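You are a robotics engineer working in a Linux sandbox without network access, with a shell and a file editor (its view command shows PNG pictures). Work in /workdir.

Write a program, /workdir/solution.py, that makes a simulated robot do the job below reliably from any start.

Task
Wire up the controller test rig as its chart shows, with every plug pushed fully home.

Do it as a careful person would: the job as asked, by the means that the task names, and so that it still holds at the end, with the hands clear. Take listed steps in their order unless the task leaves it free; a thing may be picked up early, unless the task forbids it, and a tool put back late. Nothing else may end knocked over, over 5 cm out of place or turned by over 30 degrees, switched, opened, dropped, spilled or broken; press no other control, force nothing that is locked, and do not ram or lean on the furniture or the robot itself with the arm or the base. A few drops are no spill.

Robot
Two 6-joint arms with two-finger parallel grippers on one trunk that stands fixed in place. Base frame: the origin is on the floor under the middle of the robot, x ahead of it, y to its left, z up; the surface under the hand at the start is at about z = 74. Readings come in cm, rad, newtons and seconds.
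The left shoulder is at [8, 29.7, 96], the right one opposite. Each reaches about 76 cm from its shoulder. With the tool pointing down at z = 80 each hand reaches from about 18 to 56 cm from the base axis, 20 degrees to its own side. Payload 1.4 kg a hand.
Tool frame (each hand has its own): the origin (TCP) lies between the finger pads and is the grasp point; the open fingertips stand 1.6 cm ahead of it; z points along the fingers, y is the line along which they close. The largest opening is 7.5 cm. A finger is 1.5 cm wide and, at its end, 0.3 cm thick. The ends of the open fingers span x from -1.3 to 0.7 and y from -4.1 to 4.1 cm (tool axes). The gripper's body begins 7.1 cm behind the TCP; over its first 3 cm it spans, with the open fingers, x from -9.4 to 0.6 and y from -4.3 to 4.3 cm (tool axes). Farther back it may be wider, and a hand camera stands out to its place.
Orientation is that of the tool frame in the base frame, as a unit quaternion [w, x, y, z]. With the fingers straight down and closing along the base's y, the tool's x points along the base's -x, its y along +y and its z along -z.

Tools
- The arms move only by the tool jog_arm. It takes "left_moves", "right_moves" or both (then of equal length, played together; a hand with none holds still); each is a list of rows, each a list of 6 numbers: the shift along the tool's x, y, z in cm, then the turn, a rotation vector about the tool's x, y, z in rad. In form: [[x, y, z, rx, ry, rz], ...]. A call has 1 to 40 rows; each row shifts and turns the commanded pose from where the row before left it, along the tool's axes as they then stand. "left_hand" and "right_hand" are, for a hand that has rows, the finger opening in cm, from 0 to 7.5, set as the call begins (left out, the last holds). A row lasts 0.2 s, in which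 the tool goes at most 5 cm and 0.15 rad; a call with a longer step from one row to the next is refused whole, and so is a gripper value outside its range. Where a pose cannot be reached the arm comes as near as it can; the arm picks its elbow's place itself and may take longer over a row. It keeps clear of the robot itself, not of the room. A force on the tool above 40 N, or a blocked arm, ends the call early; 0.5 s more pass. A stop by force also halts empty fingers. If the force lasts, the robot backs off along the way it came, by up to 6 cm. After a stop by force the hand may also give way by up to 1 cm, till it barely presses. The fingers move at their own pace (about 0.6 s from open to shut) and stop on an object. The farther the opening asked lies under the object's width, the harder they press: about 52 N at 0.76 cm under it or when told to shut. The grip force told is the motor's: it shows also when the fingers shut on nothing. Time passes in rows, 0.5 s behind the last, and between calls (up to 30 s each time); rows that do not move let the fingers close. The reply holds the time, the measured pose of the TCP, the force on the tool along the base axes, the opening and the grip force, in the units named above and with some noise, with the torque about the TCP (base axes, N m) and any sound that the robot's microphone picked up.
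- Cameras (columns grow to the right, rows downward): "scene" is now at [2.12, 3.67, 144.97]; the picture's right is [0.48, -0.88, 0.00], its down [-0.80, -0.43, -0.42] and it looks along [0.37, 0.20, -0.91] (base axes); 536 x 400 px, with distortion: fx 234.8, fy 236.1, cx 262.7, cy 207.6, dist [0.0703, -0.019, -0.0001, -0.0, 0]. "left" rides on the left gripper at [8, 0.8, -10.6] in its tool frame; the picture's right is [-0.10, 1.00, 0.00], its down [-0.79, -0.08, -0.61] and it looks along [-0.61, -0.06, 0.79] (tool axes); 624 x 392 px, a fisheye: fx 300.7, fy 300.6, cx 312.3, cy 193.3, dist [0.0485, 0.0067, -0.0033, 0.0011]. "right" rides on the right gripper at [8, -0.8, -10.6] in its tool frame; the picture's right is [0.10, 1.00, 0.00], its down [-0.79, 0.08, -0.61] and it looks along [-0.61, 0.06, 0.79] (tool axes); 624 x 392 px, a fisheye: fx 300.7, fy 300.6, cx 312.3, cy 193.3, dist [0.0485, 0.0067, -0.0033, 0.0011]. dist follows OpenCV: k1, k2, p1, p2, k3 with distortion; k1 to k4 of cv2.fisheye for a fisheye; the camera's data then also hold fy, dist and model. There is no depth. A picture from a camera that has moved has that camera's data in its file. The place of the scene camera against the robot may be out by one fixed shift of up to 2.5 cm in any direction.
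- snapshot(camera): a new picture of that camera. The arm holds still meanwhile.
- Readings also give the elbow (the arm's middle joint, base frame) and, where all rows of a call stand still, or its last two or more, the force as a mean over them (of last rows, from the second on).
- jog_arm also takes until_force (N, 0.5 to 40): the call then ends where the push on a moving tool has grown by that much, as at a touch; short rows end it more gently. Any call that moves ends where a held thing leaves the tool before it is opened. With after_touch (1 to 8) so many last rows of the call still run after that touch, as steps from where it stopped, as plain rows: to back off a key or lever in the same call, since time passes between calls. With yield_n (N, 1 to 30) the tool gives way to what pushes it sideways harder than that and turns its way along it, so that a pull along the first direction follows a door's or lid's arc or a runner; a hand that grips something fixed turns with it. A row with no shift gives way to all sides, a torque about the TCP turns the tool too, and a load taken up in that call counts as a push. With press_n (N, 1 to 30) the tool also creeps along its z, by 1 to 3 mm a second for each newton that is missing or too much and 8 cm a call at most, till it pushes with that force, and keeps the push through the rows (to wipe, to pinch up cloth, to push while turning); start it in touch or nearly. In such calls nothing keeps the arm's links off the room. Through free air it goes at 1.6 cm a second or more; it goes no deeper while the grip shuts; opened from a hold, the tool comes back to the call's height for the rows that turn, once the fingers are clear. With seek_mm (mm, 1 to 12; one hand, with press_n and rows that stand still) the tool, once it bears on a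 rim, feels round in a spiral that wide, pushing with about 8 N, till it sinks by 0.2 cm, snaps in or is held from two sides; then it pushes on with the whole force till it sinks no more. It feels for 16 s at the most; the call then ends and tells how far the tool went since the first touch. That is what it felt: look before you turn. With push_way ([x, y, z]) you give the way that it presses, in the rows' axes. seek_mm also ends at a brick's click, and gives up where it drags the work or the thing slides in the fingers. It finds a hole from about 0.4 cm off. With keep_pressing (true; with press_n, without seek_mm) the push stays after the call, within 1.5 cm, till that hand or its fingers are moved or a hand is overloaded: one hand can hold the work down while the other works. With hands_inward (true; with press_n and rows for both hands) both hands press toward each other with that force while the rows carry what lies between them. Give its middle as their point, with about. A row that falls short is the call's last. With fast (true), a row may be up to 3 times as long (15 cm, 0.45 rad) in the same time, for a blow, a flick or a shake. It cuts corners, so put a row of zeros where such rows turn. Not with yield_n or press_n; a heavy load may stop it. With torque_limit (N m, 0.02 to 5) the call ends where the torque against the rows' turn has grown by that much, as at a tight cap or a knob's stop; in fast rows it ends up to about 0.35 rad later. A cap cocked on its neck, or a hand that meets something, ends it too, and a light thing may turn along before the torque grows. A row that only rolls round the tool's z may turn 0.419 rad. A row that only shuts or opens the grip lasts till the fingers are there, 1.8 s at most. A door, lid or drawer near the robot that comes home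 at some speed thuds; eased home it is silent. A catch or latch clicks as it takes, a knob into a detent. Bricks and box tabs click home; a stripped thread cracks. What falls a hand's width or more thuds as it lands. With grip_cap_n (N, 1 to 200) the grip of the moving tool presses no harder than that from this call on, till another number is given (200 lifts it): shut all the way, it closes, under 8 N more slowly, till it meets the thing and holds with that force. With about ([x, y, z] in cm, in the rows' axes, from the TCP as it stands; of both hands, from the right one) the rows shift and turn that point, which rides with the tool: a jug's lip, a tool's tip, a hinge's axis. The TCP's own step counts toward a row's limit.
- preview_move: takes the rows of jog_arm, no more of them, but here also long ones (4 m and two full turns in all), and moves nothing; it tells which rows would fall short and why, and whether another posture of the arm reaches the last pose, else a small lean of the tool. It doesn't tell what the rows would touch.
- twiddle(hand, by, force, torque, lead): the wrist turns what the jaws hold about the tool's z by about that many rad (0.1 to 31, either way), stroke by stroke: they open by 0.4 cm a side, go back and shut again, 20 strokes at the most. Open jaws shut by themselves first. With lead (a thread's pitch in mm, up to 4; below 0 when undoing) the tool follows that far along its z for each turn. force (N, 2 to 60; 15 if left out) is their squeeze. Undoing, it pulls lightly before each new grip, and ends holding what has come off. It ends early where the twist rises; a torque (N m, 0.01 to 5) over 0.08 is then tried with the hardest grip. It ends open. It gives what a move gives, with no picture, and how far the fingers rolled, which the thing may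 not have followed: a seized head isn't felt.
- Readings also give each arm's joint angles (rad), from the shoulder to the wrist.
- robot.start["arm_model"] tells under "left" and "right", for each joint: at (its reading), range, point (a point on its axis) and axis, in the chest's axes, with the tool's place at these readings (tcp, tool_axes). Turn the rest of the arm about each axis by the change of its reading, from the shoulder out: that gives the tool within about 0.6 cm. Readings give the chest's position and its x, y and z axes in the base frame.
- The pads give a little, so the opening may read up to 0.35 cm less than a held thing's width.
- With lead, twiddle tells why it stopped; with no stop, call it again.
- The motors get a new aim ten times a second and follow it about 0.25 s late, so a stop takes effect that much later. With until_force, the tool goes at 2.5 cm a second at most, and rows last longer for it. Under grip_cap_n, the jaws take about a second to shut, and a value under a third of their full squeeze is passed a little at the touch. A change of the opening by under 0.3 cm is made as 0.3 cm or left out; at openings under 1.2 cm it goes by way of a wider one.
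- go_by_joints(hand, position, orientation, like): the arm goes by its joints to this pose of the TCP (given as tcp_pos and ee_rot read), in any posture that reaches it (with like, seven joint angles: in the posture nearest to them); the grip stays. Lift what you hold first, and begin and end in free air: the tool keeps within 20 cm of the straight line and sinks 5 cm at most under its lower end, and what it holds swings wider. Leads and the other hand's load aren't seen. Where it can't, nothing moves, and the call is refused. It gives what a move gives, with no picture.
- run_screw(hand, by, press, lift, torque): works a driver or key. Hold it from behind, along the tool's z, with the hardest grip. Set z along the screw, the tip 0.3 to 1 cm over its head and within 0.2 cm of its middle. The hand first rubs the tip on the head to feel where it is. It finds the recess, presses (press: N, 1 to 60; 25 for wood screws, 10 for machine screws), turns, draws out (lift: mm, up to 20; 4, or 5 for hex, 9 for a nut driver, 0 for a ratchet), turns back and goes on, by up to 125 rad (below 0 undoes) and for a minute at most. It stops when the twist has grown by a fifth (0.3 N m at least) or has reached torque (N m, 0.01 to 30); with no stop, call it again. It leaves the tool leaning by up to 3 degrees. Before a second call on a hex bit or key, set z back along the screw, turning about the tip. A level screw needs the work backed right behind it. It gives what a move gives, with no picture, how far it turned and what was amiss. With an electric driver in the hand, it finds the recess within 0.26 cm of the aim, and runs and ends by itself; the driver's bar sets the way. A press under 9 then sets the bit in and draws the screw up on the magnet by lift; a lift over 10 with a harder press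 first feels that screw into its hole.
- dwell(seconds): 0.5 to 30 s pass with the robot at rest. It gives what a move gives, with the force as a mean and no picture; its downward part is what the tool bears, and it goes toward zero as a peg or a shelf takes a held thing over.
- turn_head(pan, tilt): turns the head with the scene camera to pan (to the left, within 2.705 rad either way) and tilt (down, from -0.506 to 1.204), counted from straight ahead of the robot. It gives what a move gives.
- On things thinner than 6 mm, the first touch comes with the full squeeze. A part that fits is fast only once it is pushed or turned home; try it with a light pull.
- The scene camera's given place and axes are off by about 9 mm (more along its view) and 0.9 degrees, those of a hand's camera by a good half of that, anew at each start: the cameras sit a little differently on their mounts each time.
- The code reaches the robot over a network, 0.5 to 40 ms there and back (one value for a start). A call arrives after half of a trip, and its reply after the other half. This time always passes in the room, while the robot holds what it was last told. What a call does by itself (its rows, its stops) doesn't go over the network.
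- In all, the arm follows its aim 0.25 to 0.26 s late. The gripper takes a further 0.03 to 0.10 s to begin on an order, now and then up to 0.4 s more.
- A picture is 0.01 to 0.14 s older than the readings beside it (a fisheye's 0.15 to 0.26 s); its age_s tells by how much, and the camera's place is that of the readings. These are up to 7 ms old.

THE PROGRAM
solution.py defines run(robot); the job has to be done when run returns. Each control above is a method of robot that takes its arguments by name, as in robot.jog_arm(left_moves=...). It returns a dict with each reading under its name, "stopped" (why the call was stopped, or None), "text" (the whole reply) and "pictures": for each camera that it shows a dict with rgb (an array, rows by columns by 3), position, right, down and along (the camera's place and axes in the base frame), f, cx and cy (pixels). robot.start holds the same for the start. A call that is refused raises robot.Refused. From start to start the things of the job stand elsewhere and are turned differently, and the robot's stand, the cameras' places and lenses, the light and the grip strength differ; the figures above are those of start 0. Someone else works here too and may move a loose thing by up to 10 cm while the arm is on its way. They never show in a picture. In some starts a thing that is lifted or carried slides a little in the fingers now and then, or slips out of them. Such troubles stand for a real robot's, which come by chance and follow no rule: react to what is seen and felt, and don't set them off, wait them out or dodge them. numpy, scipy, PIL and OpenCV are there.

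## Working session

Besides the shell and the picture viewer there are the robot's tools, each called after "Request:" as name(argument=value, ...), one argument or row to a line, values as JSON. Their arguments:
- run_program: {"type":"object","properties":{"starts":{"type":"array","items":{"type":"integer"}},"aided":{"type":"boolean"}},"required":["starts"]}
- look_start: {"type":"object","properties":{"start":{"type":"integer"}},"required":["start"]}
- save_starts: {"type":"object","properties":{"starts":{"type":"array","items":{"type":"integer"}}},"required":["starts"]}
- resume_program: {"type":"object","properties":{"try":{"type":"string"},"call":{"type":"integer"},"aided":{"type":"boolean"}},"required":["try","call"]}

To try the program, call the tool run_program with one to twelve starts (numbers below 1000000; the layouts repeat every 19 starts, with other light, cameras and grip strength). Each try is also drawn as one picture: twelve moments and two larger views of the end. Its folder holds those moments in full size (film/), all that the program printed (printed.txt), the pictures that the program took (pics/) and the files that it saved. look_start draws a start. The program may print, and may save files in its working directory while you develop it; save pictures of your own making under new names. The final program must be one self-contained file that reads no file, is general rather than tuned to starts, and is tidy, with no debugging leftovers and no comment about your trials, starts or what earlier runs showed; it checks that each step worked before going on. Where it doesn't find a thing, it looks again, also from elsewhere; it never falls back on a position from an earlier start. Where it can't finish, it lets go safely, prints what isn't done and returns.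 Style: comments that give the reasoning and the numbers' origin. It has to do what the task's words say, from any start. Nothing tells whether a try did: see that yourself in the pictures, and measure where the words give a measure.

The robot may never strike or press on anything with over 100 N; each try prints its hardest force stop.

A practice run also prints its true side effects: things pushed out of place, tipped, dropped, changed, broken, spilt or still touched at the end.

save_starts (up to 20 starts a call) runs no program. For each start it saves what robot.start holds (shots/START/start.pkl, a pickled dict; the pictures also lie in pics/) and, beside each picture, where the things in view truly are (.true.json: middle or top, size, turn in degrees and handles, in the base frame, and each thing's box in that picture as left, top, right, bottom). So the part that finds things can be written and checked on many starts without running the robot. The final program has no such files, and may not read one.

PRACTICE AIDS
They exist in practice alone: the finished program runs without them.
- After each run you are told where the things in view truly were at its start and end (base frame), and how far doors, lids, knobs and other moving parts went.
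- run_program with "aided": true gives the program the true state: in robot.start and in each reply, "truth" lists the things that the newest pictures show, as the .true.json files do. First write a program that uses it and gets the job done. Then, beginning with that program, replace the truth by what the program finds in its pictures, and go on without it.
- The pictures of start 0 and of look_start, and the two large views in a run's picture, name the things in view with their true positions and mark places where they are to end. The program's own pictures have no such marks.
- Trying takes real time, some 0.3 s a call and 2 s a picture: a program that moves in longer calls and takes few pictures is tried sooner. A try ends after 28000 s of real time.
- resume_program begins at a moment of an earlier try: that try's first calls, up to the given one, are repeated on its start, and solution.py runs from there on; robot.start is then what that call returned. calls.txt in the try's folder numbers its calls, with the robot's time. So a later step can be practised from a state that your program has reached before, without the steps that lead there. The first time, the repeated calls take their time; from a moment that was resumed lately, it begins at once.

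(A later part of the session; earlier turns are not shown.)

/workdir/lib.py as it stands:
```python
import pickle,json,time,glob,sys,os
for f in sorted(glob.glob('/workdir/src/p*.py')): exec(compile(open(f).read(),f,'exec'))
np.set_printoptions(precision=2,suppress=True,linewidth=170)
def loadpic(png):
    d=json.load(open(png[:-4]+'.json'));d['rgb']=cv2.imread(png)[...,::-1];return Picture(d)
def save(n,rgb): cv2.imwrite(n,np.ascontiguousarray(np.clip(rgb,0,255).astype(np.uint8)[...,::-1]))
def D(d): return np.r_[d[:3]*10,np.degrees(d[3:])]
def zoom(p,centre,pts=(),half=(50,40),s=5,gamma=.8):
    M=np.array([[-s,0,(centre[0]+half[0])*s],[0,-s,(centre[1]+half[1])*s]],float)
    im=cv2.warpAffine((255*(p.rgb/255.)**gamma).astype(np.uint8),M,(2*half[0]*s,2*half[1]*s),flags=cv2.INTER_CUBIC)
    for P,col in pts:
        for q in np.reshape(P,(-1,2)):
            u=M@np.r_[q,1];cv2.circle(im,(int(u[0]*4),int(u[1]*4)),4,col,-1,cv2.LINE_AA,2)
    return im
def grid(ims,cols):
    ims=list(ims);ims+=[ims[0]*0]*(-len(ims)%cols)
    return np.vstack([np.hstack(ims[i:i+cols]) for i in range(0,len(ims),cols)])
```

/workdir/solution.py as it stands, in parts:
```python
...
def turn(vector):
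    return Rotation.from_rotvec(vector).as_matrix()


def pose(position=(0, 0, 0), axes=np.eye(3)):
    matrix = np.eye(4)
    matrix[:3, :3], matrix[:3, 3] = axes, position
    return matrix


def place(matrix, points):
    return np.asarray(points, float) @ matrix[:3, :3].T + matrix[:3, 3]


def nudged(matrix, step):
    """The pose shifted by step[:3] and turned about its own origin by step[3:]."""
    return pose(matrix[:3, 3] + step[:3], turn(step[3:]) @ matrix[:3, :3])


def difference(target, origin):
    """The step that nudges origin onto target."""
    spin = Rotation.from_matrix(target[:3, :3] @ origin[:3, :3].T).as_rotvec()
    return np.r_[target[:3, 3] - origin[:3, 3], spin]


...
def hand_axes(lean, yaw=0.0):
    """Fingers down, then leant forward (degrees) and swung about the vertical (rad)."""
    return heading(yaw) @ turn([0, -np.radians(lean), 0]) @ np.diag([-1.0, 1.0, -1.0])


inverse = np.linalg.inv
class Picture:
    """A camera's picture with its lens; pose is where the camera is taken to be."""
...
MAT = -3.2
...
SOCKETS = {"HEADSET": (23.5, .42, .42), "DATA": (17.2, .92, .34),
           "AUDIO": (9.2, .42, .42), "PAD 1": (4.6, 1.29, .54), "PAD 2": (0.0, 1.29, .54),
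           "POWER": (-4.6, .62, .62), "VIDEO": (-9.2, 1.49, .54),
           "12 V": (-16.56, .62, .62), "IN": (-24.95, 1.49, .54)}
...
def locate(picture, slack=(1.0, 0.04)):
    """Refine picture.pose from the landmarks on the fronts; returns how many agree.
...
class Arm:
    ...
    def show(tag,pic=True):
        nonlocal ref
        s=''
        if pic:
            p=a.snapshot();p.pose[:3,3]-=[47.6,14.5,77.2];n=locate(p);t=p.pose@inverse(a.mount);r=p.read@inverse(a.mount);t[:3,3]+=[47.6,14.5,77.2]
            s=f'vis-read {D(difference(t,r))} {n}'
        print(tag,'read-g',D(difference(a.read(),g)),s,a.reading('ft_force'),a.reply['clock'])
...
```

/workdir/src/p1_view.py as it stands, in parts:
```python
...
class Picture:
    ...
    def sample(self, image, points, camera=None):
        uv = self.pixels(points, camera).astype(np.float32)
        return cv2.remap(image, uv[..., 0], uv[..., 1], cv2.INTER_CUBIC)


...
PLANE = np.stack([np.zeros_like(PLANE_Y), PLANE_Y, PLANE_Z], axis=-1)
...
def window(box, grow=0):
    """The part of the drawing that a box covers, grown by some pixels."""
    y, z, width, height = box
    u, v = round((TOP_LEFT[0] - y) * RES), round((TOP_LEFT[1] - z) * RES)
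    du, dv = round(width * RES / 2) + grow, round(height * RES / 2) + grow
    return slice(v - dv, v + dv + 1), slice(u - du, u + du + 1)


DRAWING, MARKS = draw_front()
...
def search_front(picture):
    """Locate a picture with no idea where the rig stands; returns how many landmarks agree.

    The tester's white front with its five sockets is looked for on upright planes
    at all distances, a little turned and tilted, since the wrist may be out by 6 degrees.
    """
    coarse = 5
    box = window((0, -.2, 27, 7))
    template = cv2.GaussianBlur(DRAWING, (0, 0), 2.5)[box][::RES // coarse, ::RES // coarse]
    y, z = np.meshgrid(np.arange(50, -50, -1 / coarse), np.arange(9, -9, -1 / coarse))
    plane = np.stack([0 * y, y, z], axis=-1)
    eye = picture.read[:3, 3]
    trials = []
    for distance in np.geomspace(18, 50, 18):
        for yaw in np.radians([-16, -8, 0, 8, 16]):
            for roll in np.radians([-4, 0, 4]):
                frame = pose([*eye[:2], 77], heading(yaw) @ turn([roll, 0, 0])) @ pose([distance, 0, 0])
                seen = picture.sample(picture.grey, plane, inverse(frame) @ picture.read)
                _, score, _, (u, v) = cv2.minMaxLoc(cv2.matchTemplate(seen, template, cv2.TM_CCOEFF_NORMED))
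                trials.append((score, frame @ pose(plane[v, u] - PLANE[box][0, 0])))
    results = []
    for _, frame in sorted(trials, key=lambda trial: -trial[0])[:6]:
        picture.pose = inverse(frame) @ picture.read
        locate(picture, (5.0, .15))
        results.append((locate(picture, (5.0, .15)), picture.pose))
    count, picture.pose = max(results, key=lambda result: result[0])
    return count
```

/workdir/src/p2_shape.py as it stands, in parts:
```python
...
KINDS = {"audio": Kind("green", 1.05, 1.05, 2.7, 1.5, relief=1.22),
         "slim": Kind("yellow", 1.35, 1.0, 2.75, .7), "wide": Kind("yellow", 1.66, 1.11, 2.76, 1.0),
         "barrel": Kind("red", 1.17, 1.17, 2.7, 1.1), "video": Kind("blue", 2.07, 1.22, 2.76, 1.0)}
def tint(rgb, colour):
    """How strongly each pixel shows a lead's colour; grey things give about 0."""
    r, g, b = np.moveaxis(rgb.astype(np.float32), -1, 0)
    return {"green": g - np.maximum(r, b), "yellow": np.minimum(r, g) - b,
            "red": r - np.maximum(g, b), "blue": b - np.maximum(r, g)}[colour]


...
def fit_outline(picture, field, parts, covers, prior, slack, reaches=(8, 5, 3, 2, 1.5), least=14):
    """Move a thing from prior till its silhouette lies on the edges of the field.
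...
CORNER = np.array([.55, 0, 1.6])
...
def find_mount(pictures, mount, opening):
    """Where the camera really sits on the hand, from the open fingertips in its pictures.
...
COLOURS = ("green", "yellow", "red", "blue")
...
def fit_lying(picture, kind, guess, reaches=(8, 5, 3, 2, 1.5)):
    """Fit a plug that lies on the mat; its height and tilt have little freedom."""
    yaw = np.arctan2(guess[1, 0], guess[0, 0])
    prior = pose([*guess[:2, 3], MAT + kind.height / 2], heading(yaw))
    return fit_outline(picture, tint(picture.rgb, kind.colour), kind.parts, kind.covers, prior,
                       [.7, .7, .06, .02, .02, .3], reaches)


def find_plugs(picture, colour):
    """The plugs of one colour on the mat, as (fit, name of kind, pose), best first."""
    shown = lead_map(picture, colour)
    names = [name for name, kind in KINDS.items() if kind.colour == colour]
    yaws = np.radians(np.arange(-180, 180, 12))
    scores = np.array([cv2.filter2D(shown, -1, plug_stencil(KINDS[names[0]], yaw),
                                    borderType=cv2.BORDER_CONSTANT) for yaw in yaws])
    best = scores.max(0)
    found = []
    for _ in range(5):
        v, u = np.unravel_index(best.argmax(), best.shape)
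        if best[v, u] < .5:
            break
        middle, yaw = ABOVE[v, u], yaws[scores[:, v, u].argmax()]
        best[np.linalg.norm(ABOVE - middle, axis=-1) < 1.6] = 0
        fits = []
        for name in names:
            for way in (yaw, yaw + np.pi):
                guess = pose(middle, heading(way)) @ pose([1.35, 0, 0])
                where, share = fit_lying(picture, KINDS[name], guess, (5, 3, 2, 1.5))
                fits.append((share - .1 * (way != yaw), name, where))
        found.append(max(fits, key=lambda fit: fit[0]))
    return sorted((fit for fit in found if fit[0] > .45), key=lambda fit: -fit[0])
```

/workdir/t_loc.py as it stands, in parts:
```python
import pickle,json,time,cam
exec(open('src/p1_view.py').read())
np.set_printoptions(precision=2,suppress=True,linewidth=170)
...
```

```bash
cd /workdir; python3 - <<'E'
s=open('src/p2_shape.py').read()
s=s.replace('''    return sorted((fit for fit in found if fit[0] > .45), key=lambda fit: -fit[0])
''','''    plugs = []
    for fit in sorted(found, key=lambda fit: -fit[0]):
        # A strain relief can pass for a small plug that faces backward, inside the real one.
        if fit[0] > .45 and all(axis_gap(fit[2], other[2]) > .8 for other in plugs):
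            plugs.append(fit)
    return plugs


def axis_gap(first, second):
    """The least distance between two plugs' axes, from shoulder to strain relief."""
    axis = np.linspace([0, 0, 0], [-3.7, 0, 0], 12)
    return np.linalg.norm(place(first, axis)[:, None] - place(second, axis), axis=2).min()
''')
open('src/p2_shape.py','w').write(s)
E
cat > src/p3_arm.py <<'E'


# ---------------------------------------------------------------- the arms

STILL = np.zeros(6)


class Arm:
    """One arm. Its goals are true poses of the tool in the rig frame.

    The motors' readings are out by millimetres and degrees, so each picture that
    shows the rig renews the correction from the read pose to the true one.
    """

    def __init__(self, robot, side):
        self.robot, self.side = robot, side
        self.reply = robot.start
        self.command = self.read()
        self.given_mount = inverse(self.read()) @ Picture(robot.start["pictures"][side]).read
        self.mount = self.given_mount
        self.frame = pose()         # base frame to rig frame
        self.error = STILL

    def reading(self, name):
        return np.array(self.reply[f"{self.side}_{name}"])

    def read(self):
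        w, x, y, z = self.reading("ee_rot")
        return pose(self.reading("tcp_pos"), Rotation.from_quat([x, y, z, w]).as_matrix())

    def tool(self):
        return nudged(self.frame @ self.read(), self.error)

    def in_base(self, goal):
        return inverse(self.frame) @ nudged(goal, -self.error)

    @staticmethod
    def rows(start, goal, pace=4.5):
        step = difference(goal, start)
        count = int(max(np.linalg.norm(step[:3]) / pace, np.linalg.norm(step[3:]) / .14)) + 1
        return [np.r_[axes.T @ step[:3], axes.T @ step[3:]] / count
                for axes in (nudged(start, step * k / count)[:3, :3] for k in range(count))]

    def jog(self, rows, opening=None, **options):
        """Run rows and keep track of the commanded pose; returns why they were stopped."""
        options[self.side + "_moves"] = [[float(v) for v in row] for row in rows]
        if opening is not None:
            options[self.side + "_hand"] = float(opening)
        self.reply = self.robot.jog_arm(**options)
        path = [self.command]
        for row in rows:
            path += [path[-1] @ pose(row[:3] * k / 10, turn(row[3:] * k / 10)) for k in range(1, 11)]
        self.command = path[-1]
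        if self.reply["stopped"]:
            # The command then lies on the path, as far along as the tool got.
            self.command = min(path, key=lambda p: np.linalg.norm(p[:3, 3] - self.read()[:3, 3]))
        if "press_n" in options:
            self.command = self.read()
        return self.reply["stopped"]

    def send(self, goal, pace=4.5, rest=0, **options):
        """Command a pose that is given in the base frame."""
        return self.jog(self.rows(self.command, goal, pace) + [STILL] * rest, **options)

    def move(self, goal, pace=4.5, rest=0, **options):
        return self.send(self.in_base(goal), pace, rest, **options)

    def snapshot(self):
        return Picture(self.robot.snapshot(camera=self.side)["pictures"][self.side])

    def look(self):
        """A picture, placed in the rig frame by the landmarks if enough of them show."""
        picture = self.snapshot()
        read = self.frame @ picture.read @ inverse(self.given_mount)
        picture.pose = nudged(read, self.error) @ self.mount
        guess = picture.pose.copy()
        picture.marks = locate(picture)
        if picture.marks >= 5:
            self.error = difference(picture.pose @ inverse(self.mount), read)
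        else:
            picture.pose = guess
        return picture
E
cat > exp_head.py <<'E'
np.set_printoptions(precision=2,suppress=True,linewidth=170)
import pickle
def D(d): return np.r_[d[:3]*10,np.degrees(d[3:])]
def setup(a):
    pics=[Picture(a.robot.start['pictures'][a.side])]
    y=22 if a.side=='left' else -6
    a.send(pose([34,y,93],hand_axes(35)),rest=3)
    p=a.snapshot();pics.append(p);n=search_front(p)
    a.frame=pose(p.pose[:3,3]-p.read[:3,3]);a.error=difference(p.pose@inverse(a.mount),a.frame@p.read@inverse(a.mount))
    print('front',n,a.frame[:3,3],D(a.error))
    a.move(pose([-18,8 if a.side=='left' else -18,17],hand_axes(3)),rest=3)
    pics.append(a.snapshot())
    a.mount,q=find_mount(pics,a.mount,float(a.reading('finger_gap')));print('mount',q,D(difference(a.mount,a.given_mount)))
    p=a.look();print('marks',p.marks,D(a.error))
    return p
def grip_pose(W,back,lean,up):
    yaw=np.arctan2(W[1,0],W[0,0]);c=place(W,[-back,0,0]);c[2]=MAT+up
    return pose(c,hand_axes(lean,yaw))@pose(-CORNER)
def pick(a,kind,W,lean,back=1.8):
    a.move(grip_pose(W,back,lean,3.0),rest=3,opening=kind.width+1.8)
    for up in (3.0,1.6):
        p=a.look();W2,q=fit_lying(p,kind,W,(12,8,5,3,2,1.5));print('hover',p.marks,q,D(difference(W2,W)),D(difference(a.tool(),grip_pose(W2,back,lean,up))));W=W2
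        if up==3.0:
            g=grip_pose(W,back,lean,1.6);a.move(g,rest=3)
    g=grip_pose(W,back,lean,-.15);e=difference(g,a.tool())
    st=a.send(nudged(a.command,e),pace=.4,rest=2,until_force=10);print('down',st,D(difference(a.tool(),g)),a.reading('ft_force'))
    p=a.look();W2,q=fit_lying(p,kind,W);print('at mat',p.marks,q,D(difference(W2,W)),'corner',place(a.tool(),CORNER)-[0,0,MAT])
    a.jog([STILL]*3,opening=0);print('gap',a.reading('finger_gap'),a.reading('grip_force'))
    H=inverse(grip_pose(W,back,lean,0))@W
    H=inhand(a,kind,H,a.look())
    a.send(nudged(a.command,np.array([0,0,3.2,0,0,0])),pace=1.5,rest=2)
    return inhand(a,kind,H,a.look())
def inhand(a,kind,H,p):
    T=p.pose@inverse(a.mount)
    W,q=fit_outline(p,tint(p.rgb,kind.colour),kind.parts,kind.covers,T@H,[.5,.1,.3,.01,.15,.05])
    H2=inverse(T)@W
    print('  inhand',p.marks,round(q,2),D(difference(inverse(H)@H2,pose())),'corner in plug',place(inverse(H2),CORNER),'tip',place(W,[kind.tip,0,0]),'rot',np.degrees(Rotation.from_matrix(W[:3,:3]).as_rotvec()))
    return H2
def servo(a,kind,H,sock,d,n=4):
    for k in range(n):
        g=pose([-d-kind.tip,SOCKETS[sock][0],0])@inverse(H)
        e=difference(g,a.tool());print('servo',d,D(e))
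        a.send(nudged(a.command,e),rest=3,pace=3)
        H=inhand(a,kind,H,a.look())
    return H
E
cat > exp.py <<'E'
def run(robot):
    a=Arm(robot,'left'); b=Arm(robot,'right')
    b.send(pose([32,-25,95],hand_axes(25)))
    p=setup(a)
    F={c:find_plugs(p,c) for c in COLOURS}
    for c in F: print(c,[(round(q,2),n,W[:3,3]) for q,n,W in F[c]])
    for name,sock in (('wide','PAD 2'),):
        kind=KINDS[name];W=[f for f in F[kind.colour] if f[1]==name][0][2]
        H=pick(a,kind,W,35)
        H=servo(a,kind,H,sock,2.5,2)
        H=servo(a,kind,H,sock,.6,4)
        pickle.dump((a.command,a.mount,a.given_mount,a.frame,a.error,H),open('state.pkl','wb'))
        for k in range(6):
            st=a.send(nudged(a.command,np.array([.4,0,0,0,0,0])),pace=.2,rest=2);print('push',st,a.reading('ft_force'),D(difference(a.command,a.read())),a.reply.get('sound'))
            H=inhand(a,kind,H,a.look())
        print(a.reply['text'])
E
cat src/p*.py exp_head.py exp.py > solution.py
```

```text
(no output)
```

Request:
run_program(
  starts=[8],
)

```text
start 8: the program crashed; ended at 7 s after 6 calls; force stops 0; side effects: none; picture: runs/006_start8/film.png
truly, at the start (base frame, cm): green lead middle [31.2, 38.5, 74.2]; green audio plug middle [41.0, 45.5, 74.5], turned -77.0 degrees; green audio plug middle [43.1, 36.6, 74.5], turned -77.0 degrees; yellow lead middle [32.1, 26.6, 74.2]; yellow slim data plug middle [43.7, 27.9, 74.5], turned -107.0 degrees; yellow wide data plug middle [41.2, 19.0, 74.5], turned -107.0 degrees; red lead middle [27.3, 8.6, 74.2]; red barrel plug middle [39.1, 9.8, 74.6], turned -107.0 degrees; red barrel plug middle [36.3, 1.0, 74.6], turned -107.0 degrees; blue lead middle [29.2, -9.1, 74.2]; blue video plug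 middle [39.5, -3.2, 74.6], turned -83.0 degrees; blue video plug middle [40.6, -12.3, 74.6], turned -83.0 degrees; door lever middle [8.9, 52.2, 102.1], turned to -0.0 degrees (shut 0.0, open 40.0); stick module carton middle [37.0, -28.6, 75.0], turned -90.0 degrees; battery carton middle [46.0, -28.6, 74.9], turned -90.0 degrees; spares box left side middle [29.0, -37.2, 74.1], turned to 0.0 degrees (shut 90.0, open 0.0)
truly, at the end (base frame, cm): green lead middle [31.2, 38.5, 74.2]; green audio plug middle [41.0, 45.5, 74.5], turned -77.0 degrees; green audio plug middle [43.1, 36.6, 74.5], turned -77.0 degrees; yellow lead middle [32.1, 26.6, 74.2]; yellow slim data plug middle [43.7, 27.9, 74.5], turned -107.0 degrees; yellow wide data plug middle [41.2, 19.0, 74.5], turned -107.0 degrees; red lead middle [27.3, 8.6, 74.2]; red barrel plug middle [39.1, 9.8, 74.6], turned -107.0 degrees; red barrel plug middle [36.3, 1.0, 74.6], turned -107.0 degrees; blue lead middle [29.2, -9.1, 74.2]; blue video plug middle [39.5, -3.2, 74.6], turned -83.0 degrees; blue video plug middle [40.6, -12.3, 74.6], turned -83.0 degrees; stick module carton middle [37.0, -28.6, 75.0], turned -90.0 degrees; spares box left side middle [29.0, -37.2, 74.1], turned to 0.0 degrees (shut 90.0, open 0.0); spares box left back ear middle [37.3, -37.2, 74.1], turned to 0.0 degrees (shut 90.0, open 0.0); battery carton middle [46.0, -28.6, 74.9], turned -90.0 degrees
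truly, parts that move: door lever turns from 0 (shut) to 40 (open) degrees: -0 at the start, -0 to -0 on the way, -0 at the end; spares box left side turns from 90 (shut) to 0 (open) degrees: 0 at the start, 0 to 0 on the way, 0 at the end; spares box left back ear turns from 90 (shut) to 0 (open) degrees: 0 at the start, 0 to 0 on the way, 0 at the end
front 0 [-40.4  -53.29 -72.35] [ -7.59 -37.14   3.18  -3.97  -0.56 -15.99]
mount 0.9932432432432432 [ 1.55 -4.2   1.73 -0.02 -0.   -0.1 ]
marks 0 [ -7.59 -37.14   3.18  -3.97  -0.56 -15.99]
green []
yellow []
red []
blue []
Traceback (most recent call last):
  File "solution.py", line 619, in run
    kind=KINDS[name];W=[f for f in F[kind.colour] if f[1]==name][0][2]
                       ~~~~~~~~~~~~~~~~~~~~~~~~~~~~~~~~~~~~~~~~~^^^
IndexError: list index out of range
```

```bash
cd /workdir; head -40 $(ls -d runs/* | tail -1)/printed.txt; python3 -c "
from lib import *
d=sorted(glob.glob('runs/*'))[-1]
fs=sorted(glob.glob(d+'/pics/*left.png'));print(len(fs))
save('v/a.png',grid([zoom(loadpic(fs[i]),(312,175),half=(80,60),s=3) for i in [4,5,6,7,8,10,14,16,17,18,19,20]],4))"
```

```text
front 0 [-40.4  -53.29 -72.35] [ -7.59 -37.14   3.18  -3.97  -0.56 -15.99]
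mount 0.9932432432432432 [ 1.55 -4.2   1.73 -0.02 -0.   -0.1 ]
marks 0 [ -7.59 -37.14   3.18  -3.97  -0.56 -15.99]
green []
yellow []
red []
blue []
Traceback (most recent call last):
  File "solution.py", line 619, in run
    kind=KINDS[name];W=[f for f in F[kind.colour] if f[1]==name][0][2]
                       ~~~~~~~~~~~~~~~~~~~~~~~~~~~~~~~~~~~~~~~~~^^^
IndexError: list index out of range
4Traceback (most recent call last):
  File "<string>", line 5, in <module>
    save('v/a.png',grid([zoom(loadpic(fs[i]),(312,175),half=(80,60),s=3) for i in [4,5,6,7,8,10,14,16,17,18,19,20]],4))
                                      ~~^^^
IndexError: list index out of range
```

View /workdir/v/a.png

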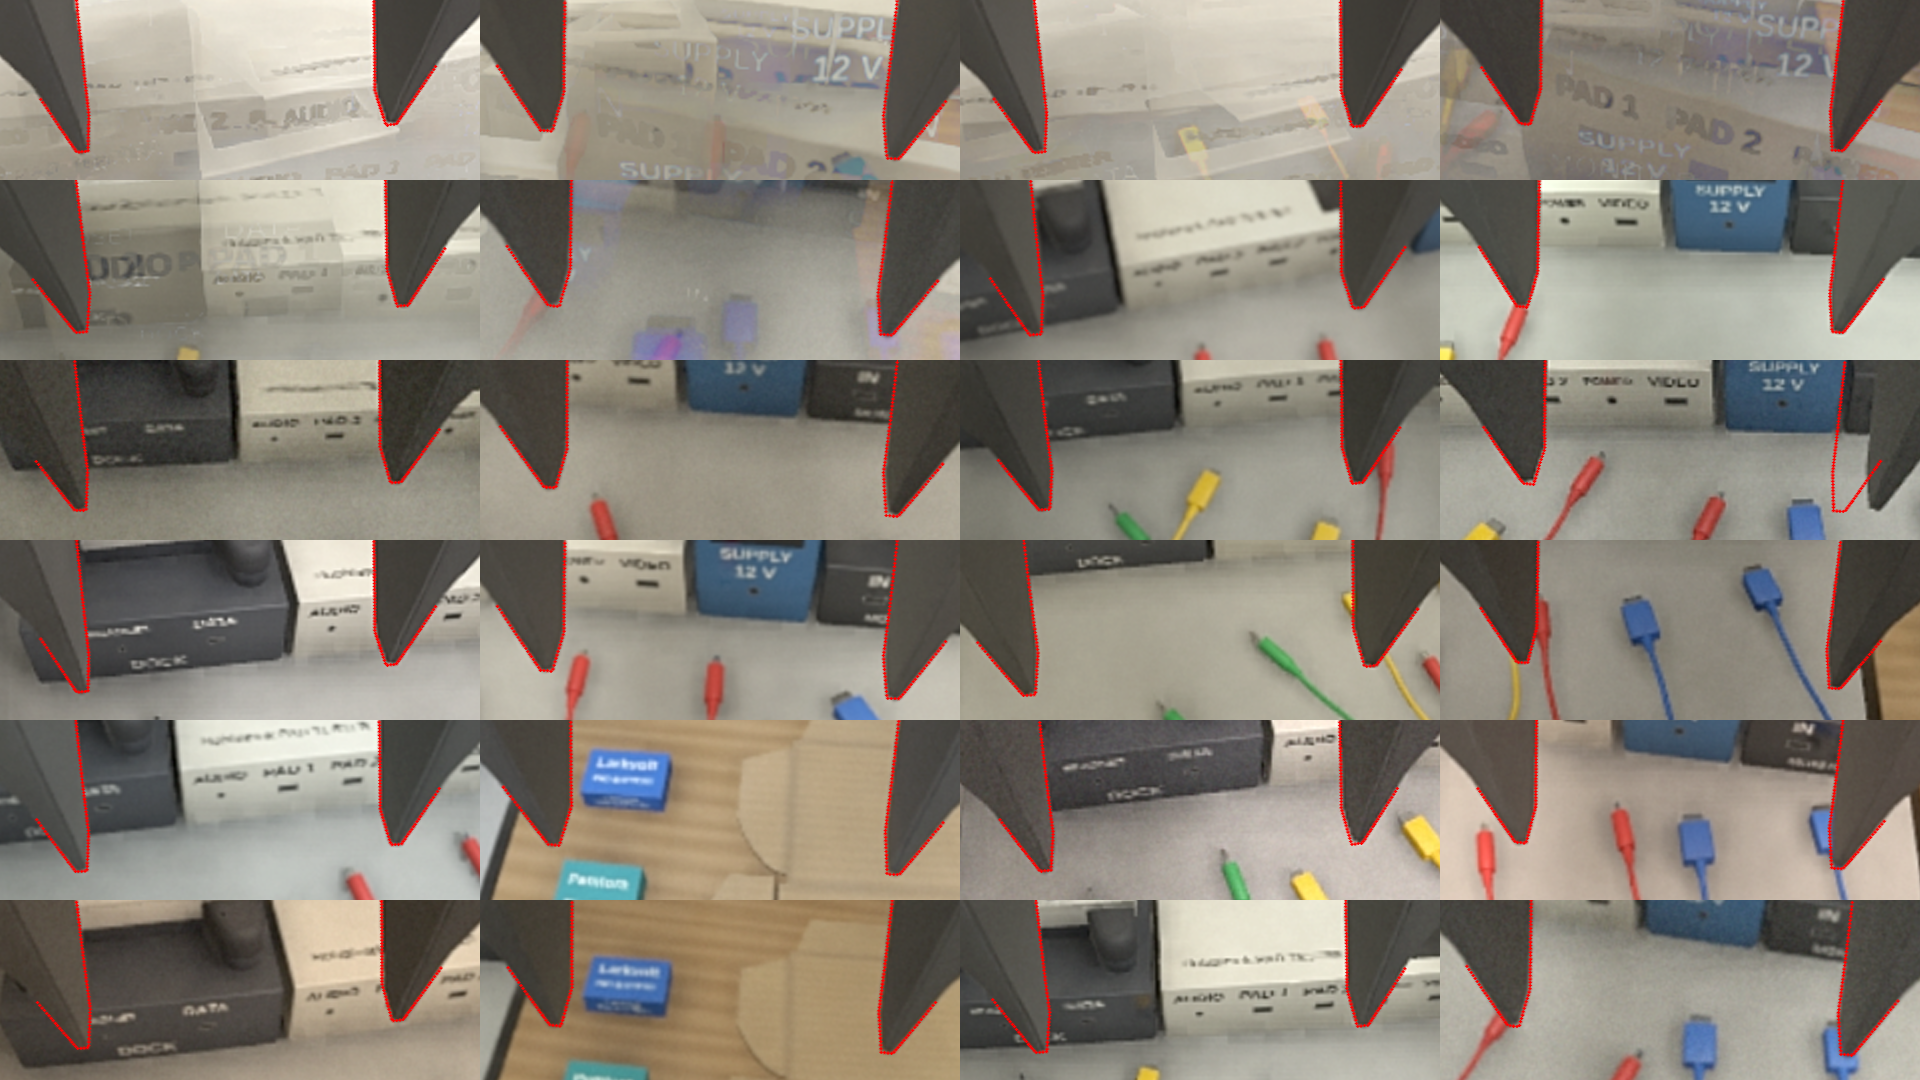

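```bash
cd /workdir; python3 - <<'E'
from lib import *
fs=sorted(glob.glob('runs/006_start8/pics/*left.png'));p=loadpic(fs[1])
p.pose[:3,3]-=[47.6,14.5,77.2];print(locate(p))
im=p.sample(p.grey,PLANE)
a=np.vstack([im,DRAWING])[::2,::2]
save('v/a.png',np.hstack([np.dstack([a]*3),p.rgb[::-1,::-1][:380]]))
box = window((0, -.2, 27, 7));T=cv2.GaussianBlur(DRAWING, (0, 0), 2.5)[box]
print(cv2.matchTemplate(im[box],T,cv2.TM_CCOEFF_NORMED))
E
```

```text
25
[[0.55]]
```

View /workdir/v/a.png

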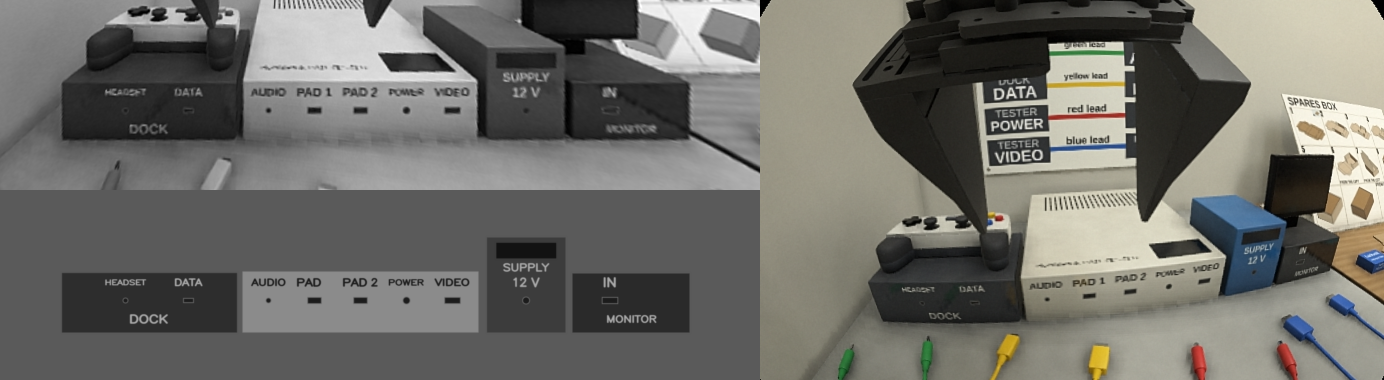

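```bash
cd /workdir; python3 - <<'E'
s=open('src/p1_view.py').read()
s=s.replace("box = window((0, -.2, 27, 7))","box = window((0, .4, 22.6, 4.4))")
s=s.replace("template = cv2.GaussianBlur(DRAWING, (0, 0), 2.5)[box]","template = cv2.GaussianBlur(DRAWING, (0, 0), 4)[box]")
s=s.replace("np.geomspace(18, 50, 18)","np.geomspace(18, 50, 24)").replace("[-4, 0, 4]","[-5, -2.5, 0, 2.5, 5]")
s=s.replace("""                _, score, _, (u, v) = cv2.minMaxLoc(cv2.matchTemplate(seen, template, cv2.TM_CCOEFF_NORMED))
""","""                scores = cv2.matchTemplate(cv2.GaussianBlur(seen, (0, 0), .8), template, cv2.TM_CCOEFF_NORMED)
                _, score, _, (u, v) = cv2.minMaxLoc(scores)
""")
open('src/p1_view.py','w').write(s)
E
python3 - <<'E'
from lib import *
for f in [sorted(glob.glob('runs/006_start8/pics/*left.png'))[1],'runs/003_start8/pics/003_left.png','runs/003_start8/pics/004_right.png','runs/004_start13/pics/016_left.png','runs/004_start13/pics/011_left.png']:
    p=loadpic(f);t=time.time();print(search_front(p),p.read[:3,3]-p.pose[:3,3],time.time()-t)
E
sed -i "s/    a.frame=pose(p.pose/    assert n>=8\n    a.frame=pose(p.pose/" exp_head.py; cat src/p*.py exp_head.py exp.py > solution.py
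cat > last.sh <<'E'
#!/bin/bash
ls -d /workdir/runs/* | tail -1
E
chmod +x last.sh
```

```text
0 [ 39.29 -10.72  82.68] 1.4050488471984863
0 [40.   66.43 83.  ] 1.4222965240478516
0 [ 38.17 -46.62  82.42] 1.3993144035339355
0 [ 42.47 -21.05  76.66] 1.3864307403564453
0 [44.63 -7.84 73.24] 1.3990232944488525
```

Request:
run_program(
  starts=[8],
)

```text
start 8: the program crashed; ended at 4 s after 3 calls; force stops 0; side effects: none; picture: runs/007_start8/film.png
truly, at the start (base frame, cm): green lead middle [31.2, 38.5, 74.2]; green audio plug middle [41.0, 45.5, 74.5], turned -77.0 degrees; green audio plug middle [43.1, 36.6, 74.5], turned -77.0 degrees; yellow lead middle [32.1, 26.6, 74.2]; yellow slim data plug middle [43.7, 27.9, 74.5], turned -107.0 degrees; yellow wide data plug middle [41.2, 19.0, 74.5], turned -107.0 degrees; red lead middle [27.3, 8.6, 74.2]; red barrel plug middle [39.1, 9.8, 74.6], turned -107.0 degrees; red barrel plug middle [36.3, 1.0, 74.6], turned -107.0 degrees; blue lead middle [29.2, -9.1, 74.2]; blue video plug middle [39.5, -3.2, 74.6], turned -83.0 degrees; blue video plug middle [40.6, -12.3, 74.6], turned -83.0 degrees; door lever middle [8.9, 52.2, 102.1], turned to -0.0 degrees (shut 0.0, open 40.0); stick module carton middle [37.0, -28.6, 75.0], turned -90.0 degrees; battery carton middle [46.0, -28.6, 74.9], turned -90.0 degrees; spares box left side middle [29.0, -37.2, 74.1], turned to 0.0 degrees (shut 90.0, open 0.0)
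truly, at the end (base frame, cm): green lead middle [31.2, 38.5, 74.2]; green audio plug middle [41.0, 45.5, 74.5], turned -77.0 degrees; green audio plug middle [43.1, 36.6, 74.5], turned -77.0 degrees; yellow lead middle [32.1, 26.6, 74.2]; yellow slim data plug middle [43.7, 27.9, 74.5], turned -107.0 degrees; yellow wide data plug middle [41.2, 19.0, 74.5], turned -107.0 degrees; red lead middle [27.3, 8.6, 74.2]; red barrel plug middle [39.1, 9.8, 74.6], turned -107.0 degrees; red barrel plug middle [36.3, 1.0, 74.6], turned -107.0 degrees; blue lead middle [29.2, -9.1, 74.2]; blue video plug middle [39.5, -3.2, 74.6], turned -83.0 degrees; blue video plug middle [40.6, -12.3, 74.6], turned -83.0 degrees; stick module carton middle [37.0, -28.6, 75.0], turned -90.0 degrees; spares box left side middle [29.0, -37.2, 74.1], turned to 0.0 degrees (shut 90.0, open 0.0); spares box left back ear middle [37.3, -37.2, 74.1], turned to 0.0 degrees (shut 90.0, open 0.0); battery carton middle [46.0, -28.6, 74.9], turned -90.0 degrees
truly, parts that move: door lever turns from 0 (shut) to 40 (open) degrees: -0 at the start, -0 to -0 on the way, -0 at the end; spares box left side turns from 90 (shut) to 0 (open) degrees: 0 at the start, 0 to 0 on the way, 0 at the end; spares box left back ear turns from 90 (shut) to 0 (open) degrees: 0 at the start, 0 to 0 on the way, 0 at the end
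Traceback (most recent call last):
  File "solution.py", line 617, in run
    p=setup(a)
  File "solution.py", line 576, in setup
    assert n>=8
           ^^^^
AssertionError
```

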